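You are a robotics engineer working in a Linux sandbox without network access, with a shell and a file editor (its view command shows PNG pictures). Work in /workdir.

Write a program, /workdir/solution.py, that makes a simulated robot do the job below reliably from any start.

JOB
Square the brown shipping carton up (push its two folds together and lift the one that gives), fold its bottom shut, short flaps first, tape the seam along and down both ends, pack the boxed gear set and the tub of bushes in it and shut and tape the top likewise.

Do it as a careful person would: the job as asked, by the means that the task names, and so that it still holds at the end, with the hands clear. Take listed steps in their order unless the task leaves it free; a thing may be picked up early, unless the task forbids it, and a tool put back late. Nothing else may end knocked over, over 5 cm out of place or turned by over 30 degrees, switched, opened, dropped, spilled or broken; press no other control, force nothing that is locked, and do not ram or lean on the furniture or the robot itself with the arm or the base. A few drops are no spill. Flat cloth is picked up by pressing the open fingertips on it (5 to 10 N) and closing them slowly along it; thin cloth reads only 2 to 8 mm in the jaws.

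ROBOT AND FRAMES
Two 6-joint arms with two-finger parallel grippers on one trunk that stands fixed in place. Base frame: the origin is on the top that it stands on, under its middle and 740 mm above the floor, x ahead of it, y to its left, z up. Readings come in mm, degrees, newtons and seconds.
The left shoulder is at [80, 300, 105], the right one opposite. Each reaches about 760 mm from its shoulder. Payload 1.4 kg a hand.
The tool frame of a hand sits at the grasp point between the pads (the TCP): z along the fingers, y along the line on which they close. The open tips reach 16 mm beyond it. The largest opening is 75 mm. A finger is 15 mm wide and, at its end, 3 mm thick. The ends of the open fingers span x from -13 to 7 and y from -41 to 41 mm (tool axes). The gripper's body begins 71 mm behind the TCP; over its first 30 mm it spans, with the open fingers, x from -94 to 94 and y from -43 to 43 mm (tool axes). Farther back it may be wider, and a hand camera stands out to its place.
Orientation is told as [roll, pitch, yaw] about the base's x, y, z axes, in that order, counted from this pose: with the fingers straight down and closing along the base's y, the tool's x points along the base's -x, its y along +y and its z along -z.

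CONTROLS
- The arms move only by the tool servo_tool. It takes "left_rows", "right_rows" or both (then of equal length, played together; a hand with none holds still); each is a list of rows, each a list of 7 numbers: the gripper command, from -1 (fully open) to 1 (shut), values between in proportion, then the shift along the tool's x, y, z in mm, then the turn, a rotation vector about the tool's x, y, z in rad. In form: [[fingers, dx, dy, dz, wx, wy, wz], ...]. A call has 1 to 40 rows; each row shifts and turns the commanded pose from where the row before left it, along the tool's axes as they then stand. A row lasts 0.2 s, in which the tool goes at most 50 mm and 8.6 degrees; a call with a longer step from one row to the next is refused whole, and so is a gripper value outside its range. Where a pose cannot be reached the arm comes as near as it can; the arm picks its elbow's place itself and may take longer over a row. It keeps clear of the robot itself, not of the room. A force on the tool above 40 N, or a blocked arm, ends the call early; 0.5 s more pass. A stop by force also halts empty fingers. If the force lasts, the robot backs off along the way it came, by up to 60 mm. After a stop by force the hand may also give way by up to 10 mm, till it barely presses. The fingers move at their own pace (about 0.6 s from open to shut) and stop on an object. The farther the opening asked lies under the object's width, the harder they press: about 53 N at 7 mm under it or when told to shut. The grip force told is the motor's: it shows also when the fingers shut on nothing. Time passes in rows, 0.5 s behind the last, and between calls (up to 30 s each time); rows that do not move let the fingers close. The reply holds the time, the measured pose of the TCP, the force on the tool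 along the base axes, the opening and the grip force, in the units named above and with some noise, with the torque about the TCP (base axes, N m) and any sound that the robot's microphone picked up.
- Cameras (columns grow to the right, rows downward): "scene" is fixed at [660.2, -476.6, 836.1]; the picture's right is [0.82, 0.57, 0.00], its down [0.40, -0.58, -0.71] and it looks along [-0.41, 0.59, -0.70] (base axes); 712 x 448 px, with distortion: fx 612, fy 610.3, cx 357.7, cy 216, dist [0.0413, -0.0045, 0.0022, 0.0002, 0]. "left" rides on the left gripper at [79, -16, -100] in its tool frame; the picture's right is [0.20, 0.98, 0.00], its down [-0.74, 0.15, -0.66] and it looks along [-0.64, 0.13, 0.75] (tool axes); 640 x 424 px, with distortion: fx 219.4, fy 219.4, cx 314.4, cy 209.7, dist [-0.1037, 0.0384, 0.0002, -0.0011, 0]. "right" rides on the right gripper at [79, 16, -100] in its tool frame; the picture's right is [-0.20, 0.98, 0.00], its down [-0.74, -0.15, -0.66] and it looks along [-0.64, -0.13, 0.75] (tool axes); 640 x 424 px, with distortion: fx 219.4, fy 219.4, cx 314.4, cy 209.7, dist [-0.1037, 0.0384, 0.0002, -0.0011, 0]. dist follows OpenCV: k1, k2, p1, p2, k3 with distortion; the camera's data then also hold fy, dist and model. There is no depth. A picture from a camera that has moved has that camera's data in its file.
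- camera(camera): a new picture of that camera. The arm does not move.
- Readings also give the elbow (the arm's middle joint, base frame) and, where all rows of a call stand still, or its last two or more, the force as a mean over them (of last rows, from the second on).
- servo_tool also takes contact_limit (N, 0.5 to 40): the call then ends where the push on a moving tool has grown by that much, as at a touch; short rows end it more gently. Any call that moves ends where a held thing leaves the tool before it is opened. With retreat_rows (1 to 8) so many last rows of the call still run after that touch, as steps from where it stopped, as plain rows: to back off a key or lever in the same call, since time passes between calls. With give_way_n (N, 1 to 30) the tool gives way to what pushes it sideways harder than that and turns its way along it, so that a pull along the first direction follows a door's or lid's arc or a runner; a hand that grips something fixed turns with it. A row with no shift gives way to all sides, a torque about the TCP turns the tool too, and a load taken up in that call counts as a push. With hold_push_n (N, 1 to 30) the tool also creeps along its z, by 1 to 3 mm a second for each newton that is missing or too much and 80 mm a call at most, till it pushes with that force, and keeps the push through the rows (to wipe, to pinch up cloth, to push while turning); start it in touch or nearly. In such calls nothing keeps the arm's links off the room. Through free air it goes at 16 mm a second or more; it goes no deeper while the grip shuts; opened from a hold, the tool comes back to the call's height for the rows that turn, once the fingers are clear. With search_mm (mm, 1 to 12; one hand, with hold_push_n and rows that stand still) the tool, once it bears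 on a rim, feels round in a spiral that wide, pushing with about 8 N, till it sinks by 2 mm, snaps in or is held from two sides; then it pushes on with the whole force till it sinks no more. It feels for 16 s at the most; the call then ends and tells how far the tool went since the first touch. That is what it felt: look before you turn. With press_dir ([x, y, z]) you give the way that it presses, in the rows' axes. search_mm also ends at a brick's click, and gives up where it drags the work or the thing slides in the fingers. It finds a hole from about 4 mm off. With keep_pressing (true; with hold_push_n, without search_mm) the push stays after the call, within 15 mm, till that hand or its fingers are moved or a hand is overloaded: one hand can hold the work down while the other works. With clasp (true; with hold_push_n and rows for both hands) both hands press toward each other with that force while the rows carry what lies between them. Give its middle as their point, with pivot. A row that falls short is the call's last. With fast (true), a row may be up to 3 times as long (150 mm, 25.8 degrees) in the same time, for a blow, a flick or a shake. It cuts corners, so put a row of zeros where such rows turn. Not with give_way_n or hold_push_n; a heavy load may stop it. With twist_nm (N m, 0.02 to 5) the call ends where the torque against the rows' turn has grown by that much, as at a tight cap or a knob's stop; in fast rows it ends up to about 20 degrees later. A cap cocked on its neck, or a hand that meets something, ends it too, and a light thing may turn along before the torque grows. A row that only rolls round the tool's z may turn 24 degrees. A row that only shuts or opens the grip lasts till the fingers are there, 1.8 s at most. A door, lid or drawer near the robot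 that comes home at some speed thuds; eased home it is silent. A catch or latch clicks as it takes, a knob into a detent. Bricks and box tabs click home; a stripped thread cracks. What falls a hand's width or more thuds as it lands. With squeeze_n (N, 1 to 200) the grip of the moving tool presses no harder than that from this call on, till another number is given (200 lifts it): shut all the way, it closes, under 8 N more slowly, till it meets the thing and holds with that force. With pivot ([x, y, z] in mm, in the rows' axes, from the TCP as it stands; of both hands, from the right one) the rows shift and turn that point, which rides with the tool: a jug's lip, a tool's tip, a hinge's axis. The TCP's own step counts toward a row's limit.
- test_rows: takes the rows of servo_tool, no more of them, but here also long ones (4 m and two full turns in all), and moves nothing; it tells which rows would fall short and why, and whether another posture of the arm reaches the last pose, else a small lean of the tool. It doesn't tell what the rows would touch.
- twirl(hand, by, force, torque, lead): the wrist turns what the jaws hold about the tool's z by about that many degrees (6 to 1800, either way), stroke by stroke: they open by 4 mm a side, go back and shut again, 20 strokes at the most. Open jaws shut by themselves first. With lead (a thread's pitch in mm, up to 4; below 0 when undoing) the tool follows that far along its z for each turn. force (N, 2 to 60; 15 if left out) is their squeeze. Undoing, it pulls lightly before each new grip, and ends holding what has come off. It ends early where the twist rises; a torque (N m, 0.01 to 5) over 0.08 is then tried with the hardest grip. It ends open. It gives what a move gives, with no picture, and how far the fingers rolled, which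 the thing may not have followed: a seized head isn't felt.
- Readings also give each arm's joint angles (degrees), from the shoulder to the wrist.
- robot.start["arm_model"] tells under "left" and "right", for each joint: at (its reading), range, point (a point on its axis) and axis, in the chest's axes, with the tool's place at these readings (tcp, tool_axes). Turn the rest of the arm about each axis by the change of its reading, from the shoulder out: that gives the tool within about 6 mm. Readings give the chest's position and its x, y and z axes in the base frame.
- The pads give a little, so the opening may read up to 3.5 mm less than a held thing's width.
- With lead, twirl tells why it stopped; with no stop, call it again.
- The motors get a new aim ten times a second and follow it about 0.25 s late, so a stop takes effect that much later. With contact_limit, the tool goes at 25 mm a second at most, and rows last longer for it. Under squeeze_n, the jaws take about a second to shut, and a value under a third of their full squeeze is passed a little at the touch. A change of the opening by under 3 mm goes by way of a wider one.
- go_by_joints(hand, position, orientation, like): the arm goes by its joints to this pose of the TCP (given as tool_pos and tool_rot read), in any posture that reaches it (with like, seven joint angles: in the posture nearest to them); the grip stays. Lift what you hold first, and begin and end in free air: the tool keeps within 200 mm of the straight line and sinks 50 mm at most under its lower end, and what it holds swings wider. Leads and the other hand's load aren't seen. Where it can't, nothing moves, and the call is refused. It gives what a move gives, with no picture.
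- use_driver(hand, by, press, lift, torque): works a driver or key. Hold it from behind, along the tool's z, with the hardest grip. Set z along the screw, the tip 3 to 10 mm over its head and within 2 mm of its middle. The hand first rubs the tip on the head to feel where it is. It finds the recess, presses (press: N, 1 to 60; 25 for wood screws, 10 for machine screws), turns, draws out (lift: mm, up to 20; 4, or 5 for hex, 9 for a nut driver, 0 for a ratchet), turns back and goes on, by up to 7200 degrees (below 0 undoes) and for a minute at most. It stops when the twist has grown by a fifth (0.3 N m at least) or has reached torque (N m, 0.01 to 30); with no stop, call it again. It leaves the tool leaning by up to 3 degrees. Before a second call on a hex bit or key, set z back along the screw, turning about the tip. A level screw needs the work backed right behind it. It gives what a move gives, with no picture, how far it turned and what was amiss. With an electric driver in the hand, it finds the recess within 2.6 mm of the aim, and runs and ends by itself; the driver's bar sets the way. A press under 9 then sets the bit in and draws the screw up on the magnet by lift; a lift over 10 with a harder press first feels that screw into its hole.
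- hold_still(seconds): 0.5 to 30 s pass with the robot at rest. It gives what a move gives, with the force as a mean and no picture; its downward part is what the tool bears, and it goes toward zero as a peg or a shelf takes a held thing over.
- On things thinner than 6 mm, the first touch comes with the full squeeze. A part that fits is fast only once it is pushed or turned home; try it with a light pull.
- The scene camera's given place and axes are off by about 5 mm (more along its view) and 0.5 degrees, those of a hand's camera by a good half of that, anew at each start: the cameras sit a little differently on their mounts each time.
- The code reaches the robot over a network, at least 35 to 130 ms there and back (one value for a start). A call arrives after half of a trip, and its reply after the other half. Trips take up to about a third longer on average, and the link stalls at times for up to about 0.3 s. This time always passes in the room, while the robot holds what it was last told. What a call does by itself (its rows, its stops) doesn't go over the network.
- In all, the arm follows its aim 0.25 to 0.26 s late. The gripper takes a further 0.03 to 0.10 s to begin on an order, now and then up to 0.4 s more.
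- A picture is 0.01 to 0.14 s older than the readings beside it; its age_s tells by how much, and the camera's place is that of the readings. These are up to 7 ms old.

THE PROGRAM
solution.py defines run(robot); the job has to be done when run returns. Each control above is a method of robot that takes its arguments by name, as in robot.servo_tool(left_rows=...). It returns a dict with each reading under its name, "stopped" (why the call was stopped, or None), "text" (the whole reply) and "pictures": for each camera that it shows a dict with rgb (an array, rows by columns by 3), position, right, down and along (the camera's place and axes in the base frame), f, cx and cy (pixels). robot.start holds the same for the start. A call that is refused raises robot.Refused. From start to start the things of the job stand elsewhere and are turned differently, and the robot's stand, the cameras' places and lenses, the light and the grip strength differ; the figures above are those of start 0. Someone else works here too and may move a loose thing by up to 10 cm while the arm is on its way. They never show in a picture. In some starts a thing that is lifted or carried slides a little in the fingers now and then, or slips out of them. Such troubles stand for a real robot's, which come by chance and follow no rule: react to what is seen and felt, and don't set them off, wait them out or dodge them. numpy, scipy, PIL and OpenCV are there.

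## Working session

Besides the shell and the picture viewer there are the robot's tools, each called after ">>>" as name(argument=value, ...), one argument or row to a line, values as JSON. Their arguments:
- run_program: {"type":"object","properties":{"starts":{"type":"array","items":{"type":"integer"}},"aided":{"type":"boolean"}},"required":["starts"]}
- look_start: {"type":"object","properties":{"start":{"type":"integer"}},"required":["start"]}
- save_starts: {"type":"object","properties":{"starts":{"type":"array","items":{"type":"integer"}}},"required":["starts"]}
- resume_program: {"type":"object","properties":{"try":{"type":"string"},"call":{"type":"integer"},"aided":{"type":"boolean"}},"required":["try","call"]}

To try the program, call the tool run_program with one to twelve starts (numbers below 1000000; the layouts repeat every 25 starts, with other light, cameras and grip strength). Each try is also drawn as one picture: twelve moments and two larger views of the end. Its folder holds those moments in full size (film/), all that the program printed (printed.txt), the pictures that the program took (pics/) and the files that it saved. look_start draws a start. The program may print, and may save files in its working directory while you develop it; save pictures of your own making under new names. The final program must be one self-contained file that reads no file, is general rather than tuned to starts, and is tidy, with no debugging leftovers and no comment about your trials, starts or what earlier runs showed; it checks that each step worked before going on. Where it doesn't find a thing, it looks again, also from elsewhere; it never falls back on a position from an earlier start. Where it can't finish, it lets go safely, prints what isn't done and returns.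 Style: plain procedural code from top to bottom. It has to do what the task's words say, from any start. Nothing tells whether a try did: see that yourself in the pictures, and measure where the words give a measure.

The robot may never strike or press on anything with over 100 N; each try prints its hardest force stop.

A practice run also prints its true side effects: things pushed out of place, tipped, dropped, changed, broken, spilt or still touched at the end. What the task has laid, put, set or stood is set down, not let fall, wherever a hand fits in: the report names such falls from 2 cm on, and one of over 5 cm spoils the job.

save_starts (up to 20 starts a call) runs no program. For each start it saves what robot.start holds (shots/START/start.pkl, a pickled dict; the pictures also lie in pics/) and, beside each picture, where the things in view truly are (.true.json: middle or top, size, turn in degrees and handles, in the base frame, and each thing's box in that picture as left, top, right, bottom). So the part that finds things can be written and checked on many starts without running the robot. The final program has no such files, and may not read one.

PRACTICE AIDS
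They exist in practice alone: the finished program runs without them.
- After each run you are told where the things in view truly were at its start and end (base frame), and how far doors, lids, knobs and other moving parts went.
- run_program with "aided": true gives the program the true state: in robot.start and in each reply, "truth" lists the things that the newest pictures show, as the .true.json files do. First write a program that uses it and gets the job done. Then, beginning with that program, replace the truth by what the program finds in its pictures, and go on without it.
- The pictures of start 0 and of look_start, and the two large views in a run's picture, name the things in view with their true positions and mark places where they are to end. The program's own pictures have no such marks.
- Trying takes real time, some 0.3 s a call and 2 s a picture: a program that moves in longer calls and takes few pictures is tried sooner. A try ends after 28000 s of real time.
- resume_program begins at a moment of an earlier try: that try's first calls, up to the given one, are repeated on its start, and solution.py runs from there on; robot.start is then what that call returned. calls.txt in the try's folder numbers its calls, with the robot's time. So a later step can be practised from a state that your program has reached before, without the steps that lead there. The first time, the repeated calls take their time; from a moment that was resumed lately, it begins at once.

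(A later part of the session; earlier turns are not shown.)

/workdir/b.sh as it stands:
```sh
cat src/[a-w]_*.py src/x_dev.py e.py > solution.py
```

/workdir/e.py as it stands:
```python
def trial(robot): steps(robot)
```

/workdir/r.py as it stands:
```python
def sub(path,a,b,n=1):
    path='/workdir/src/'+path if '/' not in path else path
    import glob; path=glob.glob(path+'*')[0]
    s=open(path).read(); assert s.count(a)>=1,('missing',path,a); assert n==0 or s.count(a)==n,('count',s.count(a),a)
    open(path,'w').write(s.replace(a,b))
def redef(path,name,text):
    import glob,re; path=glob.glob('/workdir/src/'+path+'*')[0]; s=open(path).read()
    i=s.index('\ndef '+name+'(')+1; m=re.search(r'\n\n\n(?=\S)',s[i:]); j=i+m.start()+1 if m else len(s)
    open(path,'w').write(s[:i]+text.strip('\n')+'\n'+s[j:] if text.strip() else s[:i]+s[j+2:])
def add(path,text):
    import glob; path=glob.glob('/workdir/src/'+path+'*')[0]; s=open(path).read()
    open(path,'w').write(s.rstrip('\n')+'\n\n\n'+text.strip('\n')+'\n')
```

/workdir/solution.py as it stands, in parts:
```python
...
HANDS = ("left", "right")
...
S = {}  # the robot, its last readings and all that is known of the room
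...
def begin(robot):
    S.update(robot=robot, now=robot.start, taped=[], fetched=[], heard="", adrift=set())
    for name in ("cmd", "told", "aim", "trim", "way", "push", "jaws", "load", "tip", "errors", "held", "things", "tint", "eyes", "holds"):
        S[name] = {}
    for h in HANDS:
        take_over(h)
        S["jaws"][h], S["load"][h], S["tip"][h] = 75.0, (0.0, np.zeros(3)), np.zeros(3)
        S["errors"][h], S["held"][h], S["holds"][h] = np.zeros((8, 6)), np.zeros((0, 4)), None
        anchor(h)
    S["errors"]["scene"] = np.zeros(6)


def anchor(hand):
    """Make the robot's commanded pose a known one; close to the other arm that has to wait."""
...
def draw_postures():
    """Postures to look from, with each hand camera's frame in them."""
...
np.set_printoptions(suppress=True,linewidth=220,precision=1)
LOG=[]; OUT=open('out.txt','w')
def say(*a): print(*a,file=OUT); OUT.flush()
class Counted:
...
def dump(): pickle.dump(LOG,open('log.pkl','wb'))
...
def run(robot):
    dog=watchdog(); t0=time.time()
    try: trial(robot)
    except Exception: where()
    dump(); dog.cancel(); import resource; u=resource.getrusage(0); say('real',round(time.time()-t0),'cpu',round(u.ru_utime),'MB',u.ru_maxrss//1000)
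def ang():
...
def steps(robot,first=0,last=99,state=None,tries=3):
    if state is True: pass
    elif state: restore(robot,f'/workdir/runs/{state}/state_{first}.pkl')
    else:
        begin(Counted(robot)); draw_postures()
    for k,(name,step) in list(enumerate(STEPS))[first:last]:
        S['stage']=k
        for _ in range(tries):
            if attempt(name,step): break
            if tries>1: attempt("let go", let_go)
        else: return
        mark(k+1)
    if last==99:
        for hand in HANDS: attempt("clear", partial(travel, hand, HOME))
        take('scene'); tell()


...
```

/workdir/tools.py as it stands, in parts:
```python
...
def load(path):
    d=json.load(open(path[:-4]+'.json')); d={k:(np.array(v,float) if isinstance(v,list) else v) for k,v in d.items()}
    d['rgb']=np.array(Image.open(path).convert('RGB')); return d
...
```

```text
truly, at the end (base frame, mm): boxed gear set middle [292.0, -169.0, 18.0], turned 140.0 degrees; brown shipping carton inside top [207.0, 90.0, 79.0], turned 90.0 degrees; tub of bushes middle [83.0, -92.0, 19.0], turned 27.0 degrees; brown shipping carton back bottom flap middle [251.0, 240.0, 11.0], turned to 0.0 degrees (shut 90.0, open 0.0); brown shipping carton right bottom flap middle [247.0, 270.0, 4.0], turned to -0.0 degrees (shut 90.0, open 0.0); brown shipping carton right wall middle [165.0, 270.0, 4.0], turned to 2.0 degrees (shut 90.0, open 0.0); brown shipping carton back wall middle [165.0, 240.0, 11.0], turned to 178.0 degrees (shut 90.0, open 0.0); blue plug middle [275.0, -494.0, 7.0], turned -90.0 degrees; brown shipping carton front bottom flap middle [251.0, 90.0, 2.0], turned to 0.0 degrees (shut 90.0, open 0.0); brown shipping carton left bottom flap middle [247.0, 60.0, 8.0], turned to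 0.0 degrees (shut 90.0, open 0.0); blue plug middle [275.0, -546.0, 7.0], turned -90.0 degrees; brown shipping carton right top flap middle [83.0, 270.0, 4.0], turned to -0.0 degrees (shut 90.0, open 0.0); brown shipping carton back top flap middle [79.0, 240.0, 11.0], turned to 0.0 degrees (shut 90.0, open 0.0); brown shipping carton left wall middle [165.0, 60.0, 8.0], turned to 2.0 degrees (shut 90.0, open 0.0); red tape gun middle [136.0, 491.0, 29.0], turned -170.0 degrees; blue motor lead middle [151.0, -520.0, 3.0]
truly, parts that move: brown shipping carton back bottom flap turns from 90 (shut) to 0 (open) degrees: 0 at the start, 0 to 0 on the way, 0 at the end; brown shipping carton right bottom flap turns from 90 (shut) to 0 (open) degrees: -0 at the start, -0 to -0 on the way, -0 at the end; brown shipping carton right wall turns from 90 (shut) to 0 (open) degrees: 2 at the start, 2 to 2 on the way, 2 at the end; brown shipping carton back wall turns from 90 (shut) to 0 (open) degrees: 178 at the start, 178 to 178 on the way, 178 at the end; brown shipping carton front bottom flap turns from 90 (shut) to 0 (open) degrees: 0 at the start, 0 to 0 on the way, 0 at the end; brown shipping carton left bottom flap turns from 90 (shut) to 0 (open) degrees: 0 at the start, 0 to 0 on the way, 0 at the end; brown shipping carton right top flap turns from 90 (shut) to 0 (open) degrees: -0 at the start, -0 to -0 on the way, -0 at the end; brown shipping carton back top flap turns from 90 (shut) to 0 (open) degrees: 0 at the start, 0 to 0 on the way, 0 at the end

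start 42: the program ran to its end; ended at 2 s after 2 calls; force stops 0; side effects: none; picture: runs/088_start42/film.png
truly, at the start (base frame, mm): boxed gear set middle [181.0, -52.0, 18.0], turned -67.0 degrees; brown shipping carton inside top [213.0, 166.0, 79.0], turned 89.0 degrees; tub of bushes middle [62.0, -145.0, 19.0], turned 7.0 degrees; brown shipping carton back bottom flap middle [261.0, 315.0, 11.0], turned to 0.0 degrees (shut 90.0, open 0.0); brown shipping carton front bottom flap middle [257.0, 165.0, 2.0], turned to 0.0 degrees (shut 90.0, open 0.0); brown shipping carton left bottom flap middle [252.0, 135.0, 8.0], turned to 0.0 degrees (shut 90.0, open 0.0); brown shipping carton back wall middle [174.0, 317.0, 11.0], turned to 178.0 degrees (shut 90.0, open 0.0); blue plug middle [225.0, -444.0, 7.0], turned -90.0 degrees; blue plug middle [225.0, -496.0, 7.0], turned -90.0 degrees; brown shipping carton left wall middle [170.0, 137.0, 8.0], turned to 2.0 degrees (shut 90.0, open 0.0); brown shipping carton back top flap middle [88.0, 319.0, 11.0], turned to 0.0 degrees (shut 90.0, open 0.0); brown shipping carton front top flap middle [84.0, 169.0, 2.0], turned to 0.0 degrees (shut 90.0, open 0.0); brown shipping carton left top flap middle [87.0, 139.0, 8.0], turned to 0.0 degrees (shut 90.0, open 0.0)
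truly, at the end (base frame, mm): boxed gear set middle [181.0, -52.0, 18.0], turned -67.0 degrees; brown shipping carton inside top [213.0, 166.0, 79.0], turned 89.0 degrees; tub of bushes middle [62.0, -145.0, 19.0], turned 7.0 degrees; brown shipping carton back bottom flap middle [261.0, 315.0, 11.0], turned to 0.0 degrees (shut 90.0, open 0.0); brown shipping carton front bottom flap middle [257.0, 165.0, 2.0], turned to 0.0 degrees (shut 90.0, open 0.0); brown shipping carton left bottom flap middle [252.0, 135.0, 8.0], turned to 0.0 degrees (shut 90.0, open 0.0); brown shipping carton back wall middle [174.0, 317.0, 11.0], turned to 178.0 degrees (shut 90.0, open 0.0); blue plug middle [225.0, -444.0, 7.0], turned -90.0 degrees; blue plug middle [225.0, -496.0, 7.0], turned -90.0 degrees; brown shipping carton left wall middle [170.0, 137.0, 8.0], turned to 2.0 degrees (shut 90.0, open 0.0); brown shipping carton back top flap middle [88.0, 319.0, 11.0], turned to 0.0 degrees (shut 90.0, open 0.0); brown shipping carton front top flap middle [84.0, 169.0, 2.0], turned to 0.0 degrees (shut 90.0, open 0.0); brown shipping carton left top flap middle [87.0, 139.0, 8.0], turned to 0.0 degrees (shut 90.0, open 0.0)
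truly, parts that move: brown shipping carton back bottom flap turns from 90 (shut) to 0 (open) degrees: 0 at the start, 0 to 0 on the way, 0 at the end; brown shipping carton front bottom flap turns from 90 (shut) to 0 (open) degrees: 0 at the start, 0 to 0 on the way, 0 at the end; brown shipping carton left bottom flap turns from 90 (shut) to 0 (open) degrees: 0 at the start, 0 to 0 on the way, 0 at the end; brown shipping carton back wall turns from 90 (shut) to 0 (open) degrees: 178 at the start, 178 to 178 on the way, 178 at the end; brown shipping carton left wall turns from 90 (shut) to 0 (open) degrees: 2 at the start, 2 to 2 on the way, 2 at the end; brown shipping carton back top flap turns from 90 (shut) to 0 (open) degrees: 0 at the start, 0 to 0 on the way, 0 at the end; brown shipping carton front top flap turns from 90 (shut) to 0 (open) degrees: 0 at the start, 0 to 0 on the way, 0 at the end; brown shipping carton left top flap turns from 90 (shut) to 0 (open) degrees: 0 at the start, 0 to 0 on the way, 0 at the end

start 47: the program ran to its end; ended at 2 s after 2 calls; force stops 0; side effects: none; picture: runs/088_start47/film.png
truly, at the start (base frame, mm): brown shipping carton middle [149.0, -34.0, 2.0], turned -113.0 degrees; boxed gear set middle [222.0, 213.0, 18.0], turned 153.0 degrees; brown shipping carton inside top [111.0, -17.0, 79.0], turned -113.0 degrees; tub of bushes middle [8.0, 124.0, 19.0], turned 116.0 degrees; red tape gun middle [290.0, -381.0, 29.0], turned -2.0 degrees; carton leaflet middle [441.0, 65.0, 133.0], turned -87.0 degrees; brown shipping carton back top flap middle [170.0, -206.0, 11.0], turned to 0.0 degrees (shut 90.0, open 0.0); brown shipping carton front top flap middle [229.0, -68.0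, 2.0], turned to 0.0 degrees (shut 90.0, open 0.0); brown shipping carton left top flap middle [237.0, -39.0, 8.0], turned to 0.0 degrees (shut 90.0, open 0.0); brown shipping carton back wall middle [90.0, -172.0, 11.0], turned to 178.0 degrees (shut 90.0, open 0.0); brown shipping carton left wall middle [161.0, -6.0, 8.0], turned to 2.0 degrees (shut 90.0, open 0.0); brown shipping carton right wall middle [78.0, -199.0, 4.0], turned to 2.0 degrees (shut 90.0, open 0.0); brown shipping carton left bottom flap middle [85.0, 26.0, 8.0], turned to 0.0 degrees (shut 90.0, open 0.0); blue motor lead middle [149.0, 620.0, 3.0]; brown shipping carton front bottom flap middle [70.0, 0.0, 2.0], turned to 0.0 degrees (shut 90.0, open 0.0); blue plug middle [25.0, 594.0, 7.0], turned 90.0 degrees
truly, at the end (base frame, mm): brown shipping carton middle [149.0, -34.0, 2.0], turned -113.0 degrees; boxed gear set middle [222.0, 213.0, 18.0], turned 153.0 degrees; brown shipping carton inside top [111.0, -17.0, 79.0], turned -113.0 degrees; tub of bushes middle [8.0, 124.0, 19.0], turned 116.0 degrees; red tape gun middle [290.0, -381.0, 29.0], turned -2.0 degrees; carton leaflet middle [441.0, 65.0, 133.0], turned -87.0 degrees; brown shipping carton back top flap middle [170.0, -206.0, 11.0], turned to 0.0 degrees (shut 90.0, open 0.0); brown shipping carton front top flap middle [229.0, -68.0, 2.0], turned to 0.0 degrees (shut 90.0, open 0.0); brown shipping carton left top flap middle [237.0, -39.0, 8.0], turned to 0.0 degrees (shut 90.0, open 0.0); brown shipping carton back wall middle [90.0, -172.0, 11.0], turned to 178.0 degrees (shut 90.0, open 0.0); brown shipping carton left wall middle [161.0, -6.0, 8.0], turned to 2.0 degrees (shut 90.0, open 0.0); brown shipping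 carton right wall middle [78.0, -199.0, 4.0], turned to 2.0 degrees (shut 90.0, open 0.0); brown shipping carton left bottom flap middle [85.0, 26.0, 8.0], turned to 0.0 degrees (shut 90.0, open 0.0); blue motor lead middle [149.0, 620.0, 3.0]; brown shipping carton front bottom flap middle [70.0, 0.0, 2.0], turned to 0.0 degrees (shut 90.0, open 0.0); blue plug middle [25.0, 594.0, 7.0], turned 90.0 degrees
truly, parts that move: brown shipping carton back top flap turns from 90 (shut) to 0 (open) degrees: 0 at the start, 0 to 0 on the way, 0 at the end; brown shipping carton front top flap turns from 90 (shut) to 0 (open) degrees: 0 at the start, 0 to 0 on the way, 0 at the end; brown shipping carton left top flap turns from 90 (shut) to 0 (open) degrees: 0 at the start, 0 to 0 on the way, 0 at the end; brown shipping carton back wall turns from 90 (shut) to 0 (open) degrees: 178 at the start, 178 to 178 on the way, 178 at the end; brown shipping carton left wall turns from 90 (shut) to 0 (open) degrees: 2 at the start, 2 to 2 on the way, 2 at the end; brown shipping carton right wall turns from 90 (shut) to 0 (open) degrees: 2 at the start, 2 to 2 on the way, 2 at the end; brown shipping carton left bottom flap turns from 90 (shut) to 0 (open) degrees: 0 at the start, 0 to 0 on the way, 0 at the end; brown shipping carton front bottom flap turns from 90 (shut) to 0 (open) degrees: 0 at the start, 0 to 0 on the way, 0 at the end

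start 48: the program ran to its end; ended at 2 s after 2 calls; force stops 0; side effects: none; picture: runs/088_start48/film.png
truly, at the start (base frame, mm): boxed gear set middle [181.0, 119.0, 18.0], turned 98.0 degrees; brown shipping carton inside top [70.0, -62.0, 79.0], turned -93.0 degrees; tub of bushes middle [56.0, 149.0, 19.0], turned 144.0 degrees; carton leaflet middle [471.0, -228.0, 133.0], turned -83.0 degrees; brown shipping carton back top flap middle [190.0, -219.0, 11.0], turned to 0.0 degrees (shut 90.0, open 0.0); brown shipping carton back wall middle [104.0, -214.0, 11.0], turned to 178.0 degrees (shut 90.0, open 0.0); red tape gun middle [166.0, -533.0, 29.0], turned 21.0 degrees; brown shipping carton front top flap middle [199.0, -69.0, 2.0], turned to 0.0 degrees (shut 90.0, open 0.0); brown shipping carton left top flap middle [196.0, -39.0, 8.0], turned to 0.0 degrees (shut 90.0, open 0.0); brown shipping carton back bottom flap middle [18.0, -210.0, 11.0], turned to 0.0 degrees (shut 90.0, open 0.0); brown shipping carton left wall middle [114.0, -35.0, 8.0], turned to 2.0 degrees (shut 90.0, open 0.0); blue motor lead middle [149.0, 520.0, 3.0]; brown shipping carton front bottom flap middle [26.0, -60.0, 2.0], turned to 0.0 degrees (shut 90.0, open 0.0); brown shipping carton left bottom flap middle [32.0, -30.0, 8.0], turned to 0.0 degrees (shut 90.0, open 0.0); blue plug middle [25.0, 494.0, 7.0], turned 90.0 degrees
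truly, at the end (base frame, mm): boxed gear set middle [181.0, 119.0, 18.0], turned 98.0 degrees; brown shipping carton inside top [70.0, -62.0, 79.0], turned -93.0 degrees; tub of bushes middle [56.0, 149.0, 19.0], turned 144.0 degrees; carton leaflet middle [471.0, -228.0, 133.0], turned -83.0 degrees; brown shipping carton back top flap middle [190.0, -219.0, 11.0], turned to 0.0 degrees (shut 90.0, open 0.0); brown shipping carton back wall middle [104.0, -214.0, 11.0], turned to 178.0 degrees (shut 90.0, open 0.0); red tape gun middle [166.0, -533.0, 29.0], turned 21.0 degrees; brown shipping carton front top flap middle [199.0, -69.0, 2.0], turned to 0.0 degrees (shut 90.0, open 0.0); brown shipping carton left top flap middle [196.0, -39.0, 8.0], turned to 0.0 degrees (shut 90.0, open 0.0); brown shipping carton back bottom flap middle [18.0, -210.0, 11.0], turned to 0.0 degrees (shut 90.0, open 0.0); brown shipping carton left wall middle [114.0, -35.0, 8.0], turned to 2.0 degrees (shut 90.0, open 0.0); blue motor lead middle [149.0, 520.0, 3.0]; brown shipping carton front bottom flap middle [26.0, -60.0, 2.0], turned to 0.0 degrees (shut 90.0, open 0.0); brown shipping carton left bottom flap middle [32.0, -30.0, 8.0], turned to 0.0 degrees (shut 90.0, open 0.0); blue plug middle [25.0, 494.0, 7.0], turned 90.0 degrees
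truly, parts that move: brown shipping carton back top flap turns from 90 (shut) to 0 (open) degrees: 0 at the start, 0 to 0 on the way, 0 at the end; brown shipping carton back wall turns from 90 (shut) to 0 (open) degrees: 178 at the start, 178 to 178 on the way, 178 at the end; brown shipping carton front top flap turns from 90 (shut) to 0 (open) degrees: 0 at the start, 0 to 0 on the way, 0 at the end; brown shipping carton left top flap turns from 90 (shut) to 0 (open) degrees: 0 at the start, 0 to 0 on the way, 0 at the end; brown shipping carton back bottom flap turns from 90 (shut) to 0 (open) degrees: 0 at the start, 0 to 0 on the way, 0 at the end; brown shipping carton left wall turns from 90 (shut) to 0 (open) degrees: 2 at the start, 2 to 2 on the way, 2 at the end; brown shipping carton front bottom flap turns from 90 (shut) to 0 (open) degrees: 0 at the start, 0 to 0 on the way, 0 at the end; brown shipping carton left bottom flap turns from 90 (shut) to 0 (open) degrees: 0 at the start, 0 to 0 on the way, 0 at the end
```

```bash
cd /workdir && cat runs/088_start30/out.txt; grep -n -A32 "^def look_round" src/g_find.py | cut -d- -f2-
```

```text
EXC KeyError('left') run:2593 > trial:2681 > steps:2657 > draw_postures:1065
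real 2 cpu 1 MB 92
173:def look_round():
    """Measure the robot's errors and find all things."""
    views, middle = survey()
    flat, share = calibrate(views, flat_at(middle))
    middle = on_table(flat["T"])
    if slot_darkness(views, middle @ spot(0, 0, 180)) > slot_darkness(views, middle):
        flat, share = calibrate(views, flat_at(middle @ spot(0, 0, 180)))
    found = {name: find(views, name, (220, 0), (280, 700)) for name in OUTLINES}
    if share < 0.8 or any(T is None for T in found.values()):
        raise Trouble("not all things are seen clearly")
    S["things"] = {}
    note_carton(flat)
    for name, T in found.items():
        note(name, T)
    S["gun's place"] = found["gun"]
    map_table(views)


def seek(name):
    """Look over the whole table for a loose thing that is not where it was."""
    for middle in (S[name][:3, 3], [200, 0, 0], [200, 450, 0], [200, -450, 0]):
        hands = [h for h in HANDS if SIDE[h] * middle[1] > -100 and not len(S["held"][h])]
        for h in hands:
            watch(h, border(110, 110, 20) + middle, aside=60 * (len(hands) - 1) or -999)
        T = find(shaded(take("scene", *hands), S["things"]["carton"]), name, (220, 0), (280, 700))
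        if T is not None:
            return note(name, T)
    raise Trouble("the %s is not to be seen" % name)


# ---------------------------------------------------------------- following the carton

def varied(box, x):
```

```bash
cd /workdir && sed -n 1058,1070p solution.py
```

```text
def draw_postures():
    """Postures to look from, with each hand camera's frame in them."""
    qs = RANDOM.uniform([-110, -35, 55, -5, -62, -108], [110, 40, 135, 83, 62, 108], (14000, 6))
    qs = S["postures"] = qs[np.abs(qs[:, 1:4].sum(1) - 165) < 48]
    poses = np.array([fk("left", q) for q in qs])
    for h in HANDS:
        mount = inv(read_pose(h)) @ camera_frame(S["now"]["pictures"][h])
        S["eyes"][h] = frame(foot(h) - foot("left")) @ poses @ mount


def outlook(hand, points):
    """For each posture, the share of the points in the free part of the picture, their distance and how steeply it looks."""
```

```bash
cd /workdir && cat > p.py <<'E'
from r import *
sub('c_','''        anchor(h)
    S["errors"]["scene"]''','''    S["errors"]["scene"]''')
sub('p_','''    draw_postures()
''','''    draw_postures()
    for hand in HANDS:
        anchor(hand)
''')
sub('x_','''begin(Counted(robot)); draw_postures()
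''','''begin(Counted(robot)); draw_postures()
        for h in HANDS: anchor(h)
''')
E
python3 p.py; sh b.sh; rm -rf runs/088_*; python3 -m pyflakes solution.py 2>&1 | head; python3 - <<'E'
import pickle,numpy as np
src=open('/workdir/solution.py').read().replace("open('out.txt','w')","sys.stdout").replace("dump(); dog","dog")
G={}; exec(src,G)
class R:
    start=pickle.load(open('/workdir/shots/9/start.pkl','rb')); Refused=KeyError; n=0
    def __getattr__(s,name):
        def f(**k):
            R.n+=1
            if R.n>9: raise SystemExit('smoke ok')
            return {**s.start,'stopped':None,'text':'t: 0','pictures':s.start['pictures'] if name=='camera' else {}}
        return f
G['run'](R())
E
```

```text
python3.13: No module named pyflakes
ANCHOR left [-41.6  55.8 -22.2  -1.1 -14.5  68.4]smoke ok
```

>>> run_program(
  starts=[30,31,32,34,35,36,37,38,39,42,47,48],
  aided=true,
)

```text
start 30: the program ran to its end; ended at 1762 s after 981 calls; force stops 0; side effects: none; picture: runs/089_start30/film.png
truly, at the start (base frame, mm): brown shipping carton middle [153.0, -117.0, 2.0], turned -109.0 degrees; boxed gear set middle [87.0, 91.0, 18.0], turned 99.0 degrees; brown shipping carton inside top [114.0, -103.0, 79.0], turned -109.0 degrees; tub of bushes middle [185.0, 147.0, 19.0], turned 144.0 degrees; brown shipping carton back top flap middle [187.0, -286.0, 11.0], turned to 0.0 degrees (shut 90.0, open 0.0); carton leaflet middle [447.0, -184.0, 133.0], turned -92.0 degrees; brown shipping carton front top flap middle [235.0, -144.0, 2.0], turned to 0.0 degrees (shut 90.0, open 0.0); brown shipping carton left top flap middle [241.0, -115.0, 8.0], turned to 0.0 degrees (shut 90.0, open 0.0); brown shipping carton back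 wall middle [105.0, -259.0, 11.0], turned to 178.0 degrees (shut 90.0, open 0.0); red tape gun middle [254.0, -521.0, 29.0], turned -8.0 degrees; brown shipping carton left wall middle [163.0, -88.0, 8.0], turned to 2.0 degrees (shut 90.0, open 0.0); brown shipping carton back bottom flap middle [24.0, -231.0, 11.0], turned to 0.0 degrees (shut 90.0, open 0.0); brown shipping carton front bottom flap middle [72.0, -89.0, 2.0], turned to 0.0 degrees (shut 90.0, open 0.0); brown shipping carton left bottom flap middle [85.0, -62.0, 8.0], turned to 0.0 degrees (shut 90.0, open 0.0); blue motor lead middle [149.0, 520.0, 3.0]
truly, at the end (base frame, mm): brown shipping carton middle [311.0, 37.0, 50.0], turned -142.0 degrees; boxed gear set middle [297.0, 107.0, 25.0], turned -148.0 degrees; tub of bushes middle [229.0, 35.0, 26.0], turned 1.0 degrees; brown shipping carton back top flap middle [230.0, 130.0, 122.0], turned to 51.3 degrees (shut 90.0, open 0.0); brown shipping carton left top flap middle [317.0, 136.0, 95.0], turned to 88.7 degrees (shut 90.0, open 0.0); brown shipping carton front top flap middle [293.0, 61.0, 121.0], turned to 53.1 degrees (shut 90.0, open 0.0); brown shipping carton left wall middle [346.0, 161.0, 50.0], turned to 87.5 degrees (shut 90.0, open 0.0); brown shipping carton back wall middle [212.0, 154.0, 50.0], turned to 92.5 degrees (shut 90.0, open 0.0); brown shipping carton right top flap middle [207.0, 54.0, 95.0], turned to 88.7 degrees (shut 90.0, open 0.0); brown shipping carton right wall middle [177.0, 29.0, 50.0], turned to 87.5 degrees (shut 90.0, open 0.0); brown shipping carton front bottom flap middle [288.0, 67.0, 2.0], turned to 90.0 degrees (shut 90.0, open 0.0); carton leaflet middle [453.0, -188.0, 133.0], turned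 -92.0 degrees; brown shipping carton right bottom flap middle [207.0, 54.0, 5.0], turned to 89.7 degrees (shut 90.0, open 0.0); blue motor lead middle [149.0, 520.0, 3.0]; blue plug middle [25.0, 494.0, 7.0], turned 90.0 degrees
truly, parts that move: brown shipping carton back top flap turns from 90 (shut) to 0 (open) degrees: 0 at the start, 0 to 87.4 on the way, 51.3 at the end; brown shipping carton front top flap turns from 90 (shut) to 0 (open) degrees: 0 at the start, -1.4 to 90.3 on the way, 53.1 at the end; brown shipping carton left top flap turns from 90 (shut) to 0 (open) degrees: 0 at the start, 0 to 129.1 on the way, 88.7 at the end; brown shipping carton back wall turns from 90 (shut) to 0 (open) degrees: 178 at the start, 45 to 178 on the way, 92.5 at the end; brown shipping carton left wall turns from 90 (shut) to 0 (open) degrees: 2 at the start, 2 to 135 on the way, 87.5 at the end; brown shipping carton back bottom flap turns from 90 (shut) to 0 (open) degrees: 0 at the start, -1.5 to 90.4 on the way, 90 at the end; brown shipping carton front bottom flap turns from 90 (shut) to 0 (open) degrees: 0 at the start, -1.5 to 90.4 on the way, 90 at the end; brown shipping carton left bottom flap turns from 90 (shut) to 0 (open) degrees: 0 at the start, 0 to 150.3 on the way, 89.7 at the end
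Could not tape the bottom: the robot stopped short (stopped in row 11 (right hand): the held thing left the tool; the commanded pose is now the measured one)
Could not tape the bottom: the gun does not stay in the fingers
Could not tape the top: the robot stopped short (stopped in row 40 (right hand): the arm was blocked; the commanded pose is now the measured one)
Could not ease off: the robot stopped short (stopped in row 3 (right hand): the arm was blocked; the commanded pose is now the measured one)
Could not draw the right hand back: the robot stopped short (stopped in row 7 (right hand): the arm was blocked; the commanded pose is now the measured one)
Could not let go: the robot stopped short (stopped in row 3 (right hand): the held thing left the tool; the commanded pose is now the measured one)
Could not tape the top: a pose is out of reach
Could not tape the top: the gun does not stay in the fingers

start 31: the program ran to its end; ended at 1575 s after 583 calls; force stops 0; side effects: none; picture: runs/089_start31/film.png
truly, at the start (base frame, mm): brown shipping carton middle [136.0, -100.0, 2.0], turned -101.0 degrees; boxed gear set middle [175.0, 201.0, 18.0], turned -137.0 degrees; brown shipping carton inside top [95.0, -91.0, 79.0], turned -101.0 degrees; tub of bushes middle [144.0, 93.0, 19.0], turned 86.0 degrees; brown shipping carton back top flap middle [191.0, -264.0, 11.0], turned to 0.0 degrees (shut 90.0, open 0.0); red tape gun middle [224.0, -470.0, 29.0], turned 11.0 degrees; brown shipping carton front top flap middle [221.0, -117.0, 2.0], turned to 0.0 degrees (shut 90.0, open 0.0); brown shipping carton back wall middle [107.0, -247.0, 11.0], turned to 178.0 degrees (shut 90.0, open 0.0); carton leaflet middle [464.0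, -108.0, 133.0], turned -100.0 degrees; brown shipping carton left top flap middle [223.0, -86.0, 8.0], turned to 0.0 degrees (shut 90.0, open 0.0); brown shipping carton left wall middle [142.0, -70.0, 8.0], turned to 2.0 degrees (shut 90.0, open 0.0); brown shipping carton back bottom flap middle [22.0, -230.0, 11.0], turned to 0.0 degrees (shut 90.0, open 0.0); brown shipping carton front bottom flap middle [51.0, -83.0, 2.0], turned to 0.0 degrees (shut 90.0, open 0.0); blue motor lead middle [149.0, 520.0, 3.0]; brown shipping carton left bottom flap middle [61.0, -54.0, 8.0], turned to 0.0 degrees (shut 90.0, open 0.0)
truly, at the end (base frame, mm): brown shipping carton middle [261.0, 152.0, 124.0], turned -157.0 degrees; boxed gear set middle [376.0, 336.0, 18.0], turned 180.0 degrees; tub of bushes middle [435.0, 214.0, 19.0], turned 86.0 degrees; brown shipping carton back bottom flap middle [199.0, 13.0, 210.0], turned to 0.7 degrees (shut 90.0, open 0.0); brown shipping carton right bottom flap middle [132.0, 42.0, 206.0], turned to 0.9 degrees (shut 90.0, open 0.0); brown shipping carton back wall middle [199.0, 13.0, 124.0], turned to 137.7 degrees (shut 90.0, open 0.0); brown shipping carton left bottom flap middle [328.0, 123.0, 206.0], turned to 1.2 degrees (shut 90.0, open 0.0); brown shipping carton front bottom flap middle [261.0, 153.0, 210.0], turned to -0.8 degrees (shut 90.0, open 0.0); brown shipping carton right wall middle [131.0, 42.0, 124.0], turned to 42.3 degrees (shut 90.0, open 0.0); brown shipping carton left wall middle [328.0, 122.0, 124.0], turned to 42.3 degrees (shut 90.0, open 0.0); brown shipping carton back top flap middle [199.0, 13.0, 38.0], turned to 0.2 degrees (shut 90.0, open 0.0); brown shipping carton left top flap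 middle [328.0, 123.0, 42.0], turned to 0.9 degrees (shut 90.0, open 0.0); brown shipping carton front top flap middle [261.0, 152.0, 38.0], turned to 0.3 degrees (shut 90.0, open 0.0); brown shipping carton right top flap middle [132.0, 42.0, 42.0], turned to 0.2 degrees (shut 90.0, open 0.0); carton leaflet middle [464.0, -108.0, 133.0], turned -100.0 degrees; blue motor lead middle [149.0, 520.0, 3.0]
truly, parts that move: brown shipping carton back top flap turns from 90 (shut) to 0 (open) degrees: 0 at the start, -0.5 to 1.4 on the way, 0.2 at the end; brown shipping carton front top flap turns from 90 (shut) to 0 (open) degrees: 0 at the start, -0.8 to 1.2 on the way, 0.3 at the end; brown shipping carton back wall turns from 90 (shut) to 0 (open) degrees: 178 at the start, 45 to 178 on the way, 137.7 at the end; brown shipping carton left top flap turns from 90 (shut) to 0 (open) degrees: 0 at the start, 0 to 4.5 on the way, 0.9 at the end; brown shipping carton left wall turns from 90 (shut) to 0 (open) degrees: 2 at the start, 2 to 135 on the way, 42.3 at the end; brown shipping carton back bottom flap turns from 90 (shut) to 0 (open) degrees: 0 at the start, -0.8 to 2 on the way, 0.7 at the end; brown shipping carton front bottom flap turns from 90 (shut) to 0 (open) degrees: 0 at the start, -0.9 to 1.5 on the way, -0.8 at the end; brown shipping carton left bottom flap turns from 90 (shut) to 0 (open) degrees: 0 at the start, -2.6 to 1.7 on the way, 1.2 at the end
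Could not fold the bottom shut: the flaps do not stay folded
Could not fold the bottom shut: the carton is not seen as it should be
Could not fold the bottom shut: the flaps do not stay folded

start 32: the program ran to its end; ended at 1261 s after 578 calls; force stops 0; side effects: none; picture: runs/089_start32/film.png
truly, at the start (base frame, mm): brown shipping carton middle [215.0, 140.0, 2.0], turned 90.0 degrees; boxed gear set middle [338.0, -114.0, 18.0], turned 129.0 degrees; brown shipping carton inside top [257.0, 140.0, 79.0], turned 90.0 degrees; tub of bushes middle [132.0, -4.0, 19.0], turned -172.0 degrees; brown shipping carton back bottom flap middle [301.0, 290.0, 11.0], turned to 0.0 degrees (shut 90.0, open 0.0); blue plug middle [325.0, -444.0, 7.0], turned -90.0 degrees; brown shipping carton back wall middle [215.0, 290.0, 11.0], turned to 178.0 degrees (shut 90.0, open 0.0); brown shipping carton front bottom flap middle [301.0, 140.0, 2.0], turned to 0.0 degrees (shut 90.0, open 0.0); brown shipping carton left bottom flap middle [297.0, 110.0, 8.0], turned to 0.0 degrees (shut 90.0, open 0.0); blue plug middle [325.0, -496.0, 7.0], turned -90.0 degrees; brown shipping carton left wall middle [215.0, 110.0, 8.0], turned to 2.0 degrees (shut 90.0, open 0.0); brown shipping carton back top flap middle [129.0, 290.0, 11.0], turned to 0.0 degrees (shut 90.0, open 0.0); blue motor lead middle [201.0, -470.0, 3.0]; brown shipping carton front top flap middle [129.0, 140.0, 2.0], turned to 0.0 degrees (shut 90.0, open 0.0); brown shipping carton left top flap middle [133.0, 110.0, 8.0], turned to 0.0 degrees (shut 90.0, open 0.0); red tape gun middle [186.0, 541.0, 29.0], turned -170.0 degrees
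truly, at the end (base frame, mm): brown shipping carton middle [181.0, 155.0, 50.0], turned 44.0 degrees; brown shipping carton right top flap middle [281.0, 147.0, 94.0], turned to 90.0 degrees (shut 90.0, open 0.0); brown shipping carton right wall middle [310.0, 172.0, 50.0], turned to 91.7 degrees (shut 90.0, open 0.0); blue plug middle [325.0, -444.0, 7.0], turned -90.0 degrees; brown shipping carton front top flap middle [208.0, 127.0, 98.0], turned to 90.3 degrees (shut 90.0, open 0.0); brown shipping carton back top flap middle [258.0, 69.0, 98.0], turned to 90.3 degrees (shut 90.0, open 0.0); blue plug middle [325.0, -496.0, 7.0], turned -90.0 degrees; blue motor lead middle [201.0, -470.0, 3.0]; brown shipping carton back wall middle [284.0, 41.0, 50.0], turned to 88.3 degrees (shut 90.0, open 0.0); brown shipping carton left top flap middle [184.0, 49.0, 94.0], turned to 90.0 degrees (shut 90.0, open 0.0); red tape gun middle [178.0, 539.0, 29.0], turned -171.0 degrees; brown shipping carton left wall middle [156.0, 24.0, 50.0], turned to 91.7 degrees (shut 90.0, open 0.0)
truly, parts that move: brown shipping carton back bottom flap turns from 90 (shut) to 0 (open) degrees: 0 at the start, 0 to 90.4 on the way, 90 at the end; brown shipping carton back wall turns from 90 (shut) to 0 (open) degrees: 178 at the start, 45 to 178 on the way, 88.3 at the end; brown shipping carton front bottom flap turns from 90 (shut) to 0 (open) degrees: 0 at the start, 0 to 90.4 on the way, 90 at the end; brown shipping carton left bottom flap turns from 90 (shut) to 0 (open) degrees: 0 at the start, 0 to 154 on the way, 89.7 at the end; brown shipping carton left wall turns from 90 (shut) to 0 (open) degrees: 2 at the start, 2 to 135 on the way, 91.7 at the end; brown shipping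 carton back top flap turns from 90 (shut) to 0 (open) degrees: 0 at the start, -2.8 to 90.3 on the way, 90.3 at the end; brown shipping carton front top flap turns from 90 (shut) to 0 (open) degrees: 0 at the start, -0.2 to 90.3 on the way, 90.3 at the end; brown shipping carton left top flap turns from 90 (shut) to 0 (open) degrees: 0 at the start, 0 to 129 on the way, 90 at the end

start 34: the program ran to its end; ended at 1199 s after 577 calls; force stops 0; side effects: none; picture: runs/089_start34/film.png
truly, at the start (base frame, mm): brown shipping carton middle [215.0, 140.0, 2.0], turned 90.0 degrees; boxed gear set middle [346.0, -104.0, 18.0], turned 88.0 degrees; brown shipping carton inside top [257.0, 140.0, 79.0], turned 90.0 degrees; tub of bushes middle [132.0, -51.0, 19.0], turned 80.0 degrees; brown shipping carton back bottom flap middle [301.0, 290.0, 11.0], turned to 0.0 degrees (shut 90.0, open 0.0); blue plug middle [325.0, -444.0, 7.0], turned -90.0 degrees; brown shipping carton back wall middle [215.0, 290.0, 11.0], turned to 178.0 degrees (shut 90.0, open 0.0); brown shipping carton front bottom flap middle [301.0, 140.0, 2.0], turned to 0.0 degrees (shut 90.0, open 0.0); brown shipping carton left bottom flap middle [297.0, 110.0, 8.0], turned to 0.0 degrees (shut 90.0, open 0.0); blue plug middle [325.0, -496.0, 7.0], turned -90.0 degrees; brown shipping carton left wall middle [215.0, 110.0, 8.0], turned to 2.0 degrees (shut 90.0, open 0.0); brown shipping carton back top flap middle [129.0, 290.0, 11.0], turned to 0.0 degrees (shut 90.0, open 0.0); blue motor lead middle [201.0, -470.0, 3.0]; brown shipping carton front top flap middle [129.0, 140.0, 2.0], turned to 0.0 degrees (shut 90.0, open 0.0); brown shipping carton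 left top flap middle [133.0, 110.0, 8.0], turned to 0.0 degrees (shut 90.0, open 0.0); red tape gun middle [186.0, 541.0, 29.0], turned -170.0 degrees
truly, at the end (base frame, mm): brown shipping carton middle [199.0, 143.0, 50.0], turned 40.0 degrees; brown shipping carton right top flap middle [304.0, 129.0, 94.0], turned to 90.0 degrees (shut 90.0, open 0.0); brown shipping carton right wall middle [333.0, 154.0, 50.0], turned to 87.5 degrees (shut 90.0, open 0.0); blue plug middle [325.0, -444.0, 7.0], turned -90.0 degrees; brown shipping carton front top flap middle [223.0, 114.0, 98.0], turned to 90.3 degrees (shut 90.0, open 0.0); brown shipping carton back top flap middle [278.0, 58.0, 98.0], turned to 90.3 degrees (shut 90.0, open 0.0); blue plug middle [325.0, -496.0, 7.0], turned -90.0 degrees; blue motor lead middle [201.0, -470.0, 3.0]; brown shipping carton back wall middle [302.0, 29.0, 50.0], turned to 92.5 degrees (shut 90.0, open 0.0); brown shipping carton left top flap middle [197.0, 43.0, 94.0], turned to 90.0 degrees (shut 90.0, open 0.0); red tape gun middle [183.0, 546.0, 29.0], turned -170.0 degrees; brown shipping carton left wall middle [168.0, 18.0, 50.0], turned to 87.5 degrees (shut 90.0, open 0.0)
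truly, parts that move: brown shipping carton back bottom flap turns from 90 (shut) to 0 (open) degrees: 0 at the start, -1.4 to 90.4 on the way, 90 at the end; brown shipping carton back wall turns from 90 (shut) to 0 (open) degrees: 178 at the start, 45 to 178 on the way, 92.5 at the end; brown shipping carton front bottom flap turns from 90 (shut) to 0 (open) degrees: 0 at the start, -1.5 to 90.4 on the way, 90 at the end; brown shipping carton left bottom flap turns from 90 (shut) to 0 (open) degrees: 0 at the start, 0 to 151.9 on the way, 89.7 at the end; brown shipping carton left wall turns from 90 (shut) to 0 (open) degrees: 2 at the start, 2 to 135 on the way, 87.5 at the end; brown shipping carton back top flap turns from 90 (shut) to 0 (open) degrees: 0 at the start, -2.8 to 90.3 on the way, 90.3 at the end; brown shipping carton front top flap turns from 90 (shut) to 0 (open) degrees: 0 at the start, 0 to 90.3 on the way, 90.3 at the end; brown shipping carton left top flap turns from 90 (shut) to 0 (open) degrees: 0 at the start, 0 to 129 on the way, 90 at the end

start 35: the program ran to its end; ended at 1187 s after 573 calls; force stops 0; side effects: none; picture: runs/089_start35/film.png
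truly, at the start (base frame, mm): boxed gear set middle [175.0, -82.0, 18.0], turned -66.0 degrees; brown shipping carton inside top [249.0, 111.0, 79.0], turned 89.0 degrees; tub of bushes middle [173.0, -189.0, 19.0], turned 161.0 degrees; brown shipping carton back bottom flap middle [297.0, 260.0, 11.0], turned to 0.0 degrees (shut 90.0, open 0.0); blue plug middle [325.0, -444.0, 7.0], turned -90.0 degrees; brown shipping carton back wall middle [211.0, 262.0, 11.0], turned to 178.0 degrees (shut 90.0, open 0.0); brown shipping carton front bottom flap middle [294.0, 110.0, 2.0], turned to 0.0 degrees (shut 90.0, open 0.0); blue plug middle [325.0, -496.0, 7.0], turned -90.0 degrees; brown shipping carton left bottom flap middle [289.0, 80.0, 8.0], turned to 0.0 degrees (shut 90.0, open 0.0); blue motor lead middle [201.0, -470.0, 3.0]; brown shipping carton back top flap middle [125.0, 264.0, 11.0], turned to 0.0 degrees (shut 90.0, open 0.0); brown shipping carton left wall middle [206.0, 82.0, 8.0], turned to 2.0 degrees (shut 90.0, open 0.0); red tape gun middle [186.0, 541.0, 29.0], turned -170.0 degrees; brown shipping carton front top flap middle [121.0, 114.0, 2.0], turned to 0.0 degrees (shut 90.0, open 0.0); brown shipping carton left top flap middle [124.0, 84.0, 8.0], turned to 0.0 degrees (shut 90.0, open 0.0)
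truly, at the end (base frame, mm): brown shipping carton middle [195.0, 156.0, 50.0], turned 36.0 degrees; brown shipping carton right top flap middle [298.0, 135.0, 94.0], turned to 90.0 degrees (shut 90.0, open 0.0); brown shipping carton right wall middle [329.0, 158.0, 50.0], turned to 88.5 degrees (shut 90.0, open 0.0); blue plug middle [325.0, -444.0, 7.0], turned -90.0 degrees; brown shipping carton front top flap middle [218.0, 126.0, 98.0], turned to 90.3 degrees (shut 90.0, open 0.0); brown shipping carton back top flap middle [266.0, 65.0, 98.0], turned to 90.2 degrees (shut 90.0, open 0.0); blue plug middle [325.0, -496.0, 7.0], turned -90.0 degrees; blue motor lead middle [201.0, -470.0, 3.0]; brown shipping carton back wall middle [289.0, 34.0, 50.0], turned to 91.5 degrees (shut 90.0, open 0.0); brown shipping carton left top flap middle [186.0, 56.0, 94.0], turned to 90.0 degrees (shut 90.0, open 0.0); red tape gun middle [185.0, 546.0, 29.0], turned -171.0 degrees; brown shipping carton left wall middle [156.0, 33.0, 50.0], turned to 88.5 degrees (shut 90.0, open 0.0)
truly, parts that move: brown shipping carton back bottom flap turns from 90 (shut) to 0 (open) degrees: 0 at the start, -1.5 to 90.4 on the way, 90 at the end; brown shipping carton back wall turns from 90 (shut) to 0 (open) degrees: 178 at the start, 45 to 178 on the way, 91.5 at the end; brown shipping carton front bottom flap turns from 90 (shut) to 0 (open) degrees: 0 at the start, -1.5 to 90.4 on the way, 90.1 at the end; brown shipping carton left bottom flap turns from 90 (shut) to 0 (open) degrees: 0 at the start, 0 to 153.1 on the way, 89.7 at the end; brown shipping carton back top flap turns from 90 (shut) to 0 (open) degrees: 0 at the start, -1.3 to 90.3 on the way, 90.2 at the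 end; brown shipping carton left wall turns from 90 (shut) to 0 (open) degrees: 2 at the start, 2 to 135 on the way, 88.5 at the end; brown shipping carton front top flap turns from 90 (shut) to 0 (open) degrees: 0 at the start, -0.5 to 90.3 on the way, 90.3 at the end; brown shipping carton left top flap turns from 90 (shut) to 0 (open) degrees: 0 at the start, 0 to 129 on the way, 90 at the end

start 36: the program ran to its end; ended at 1227 s after 598 calls; force stops 0; side effects: none; picture: runs/089_start36/film.png
truly, at the start (base frame, mm): brown shipping carton middle [215.0, 140.0, 2.0], turned 90.0 degrees; boxed gear set middle [336.0, -91.0, 18.0], turned -10.0 degrees; brown shipping carton inside top [257.0, 140.0, 79.0], turned 90.0 degrees; tub of bushes middle [318.0, -173.0, 19.0], turned 11.0 degrees; brown shipping carton back bottom flap middle [301.0, 290.0, 11.0], turned to 0.0 degrees (shut 90.0, open 0.0); blue plug middle [325.0, -444.0, 7.0], turned -90.0 degrees; brown shipping carton back wall middle [215.0, 290.0, 11.0], turned to 178.0 degrees (shut 90.0, open 0.0); brown shipping carton front bottom flap middle [301.0, 140.0, 2.0], turned to 0.0 degrees (shut 90.0, open 0.0); brown shipping carton left bottom flap middle [297.0, 110.0, 8.0], turned to 0.0 degrees (shut 90.0, open 0.0); blue plug middle [325.0, -496.0, 7.0], turned -90.0 degrees; brown shipping carton left wall middle [215.0, 110.0, 8.0], turned to 2.0 degrees (shut 90.0, open 0.0); brown shipping carton back top flap middle [129.0, 290.0, 11.0], turned to 0.0 degrees (shut 90.0, open 0.0); blue motor lead middle [201.0, -470.0, 3.0]; brown shipping carton front top flap middle [129.0, 140.0, 2.0], turned to 0.0 degrees (shut 90.0, open 0.0); brown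 shipping carton left top flap middle [133.0, 110.0, 8.0], turned to 0.0 degrees (shut 90.0, open 0.0); red tape gun middle [186.0, 541.0, 29.0], turned -170.0 degrees
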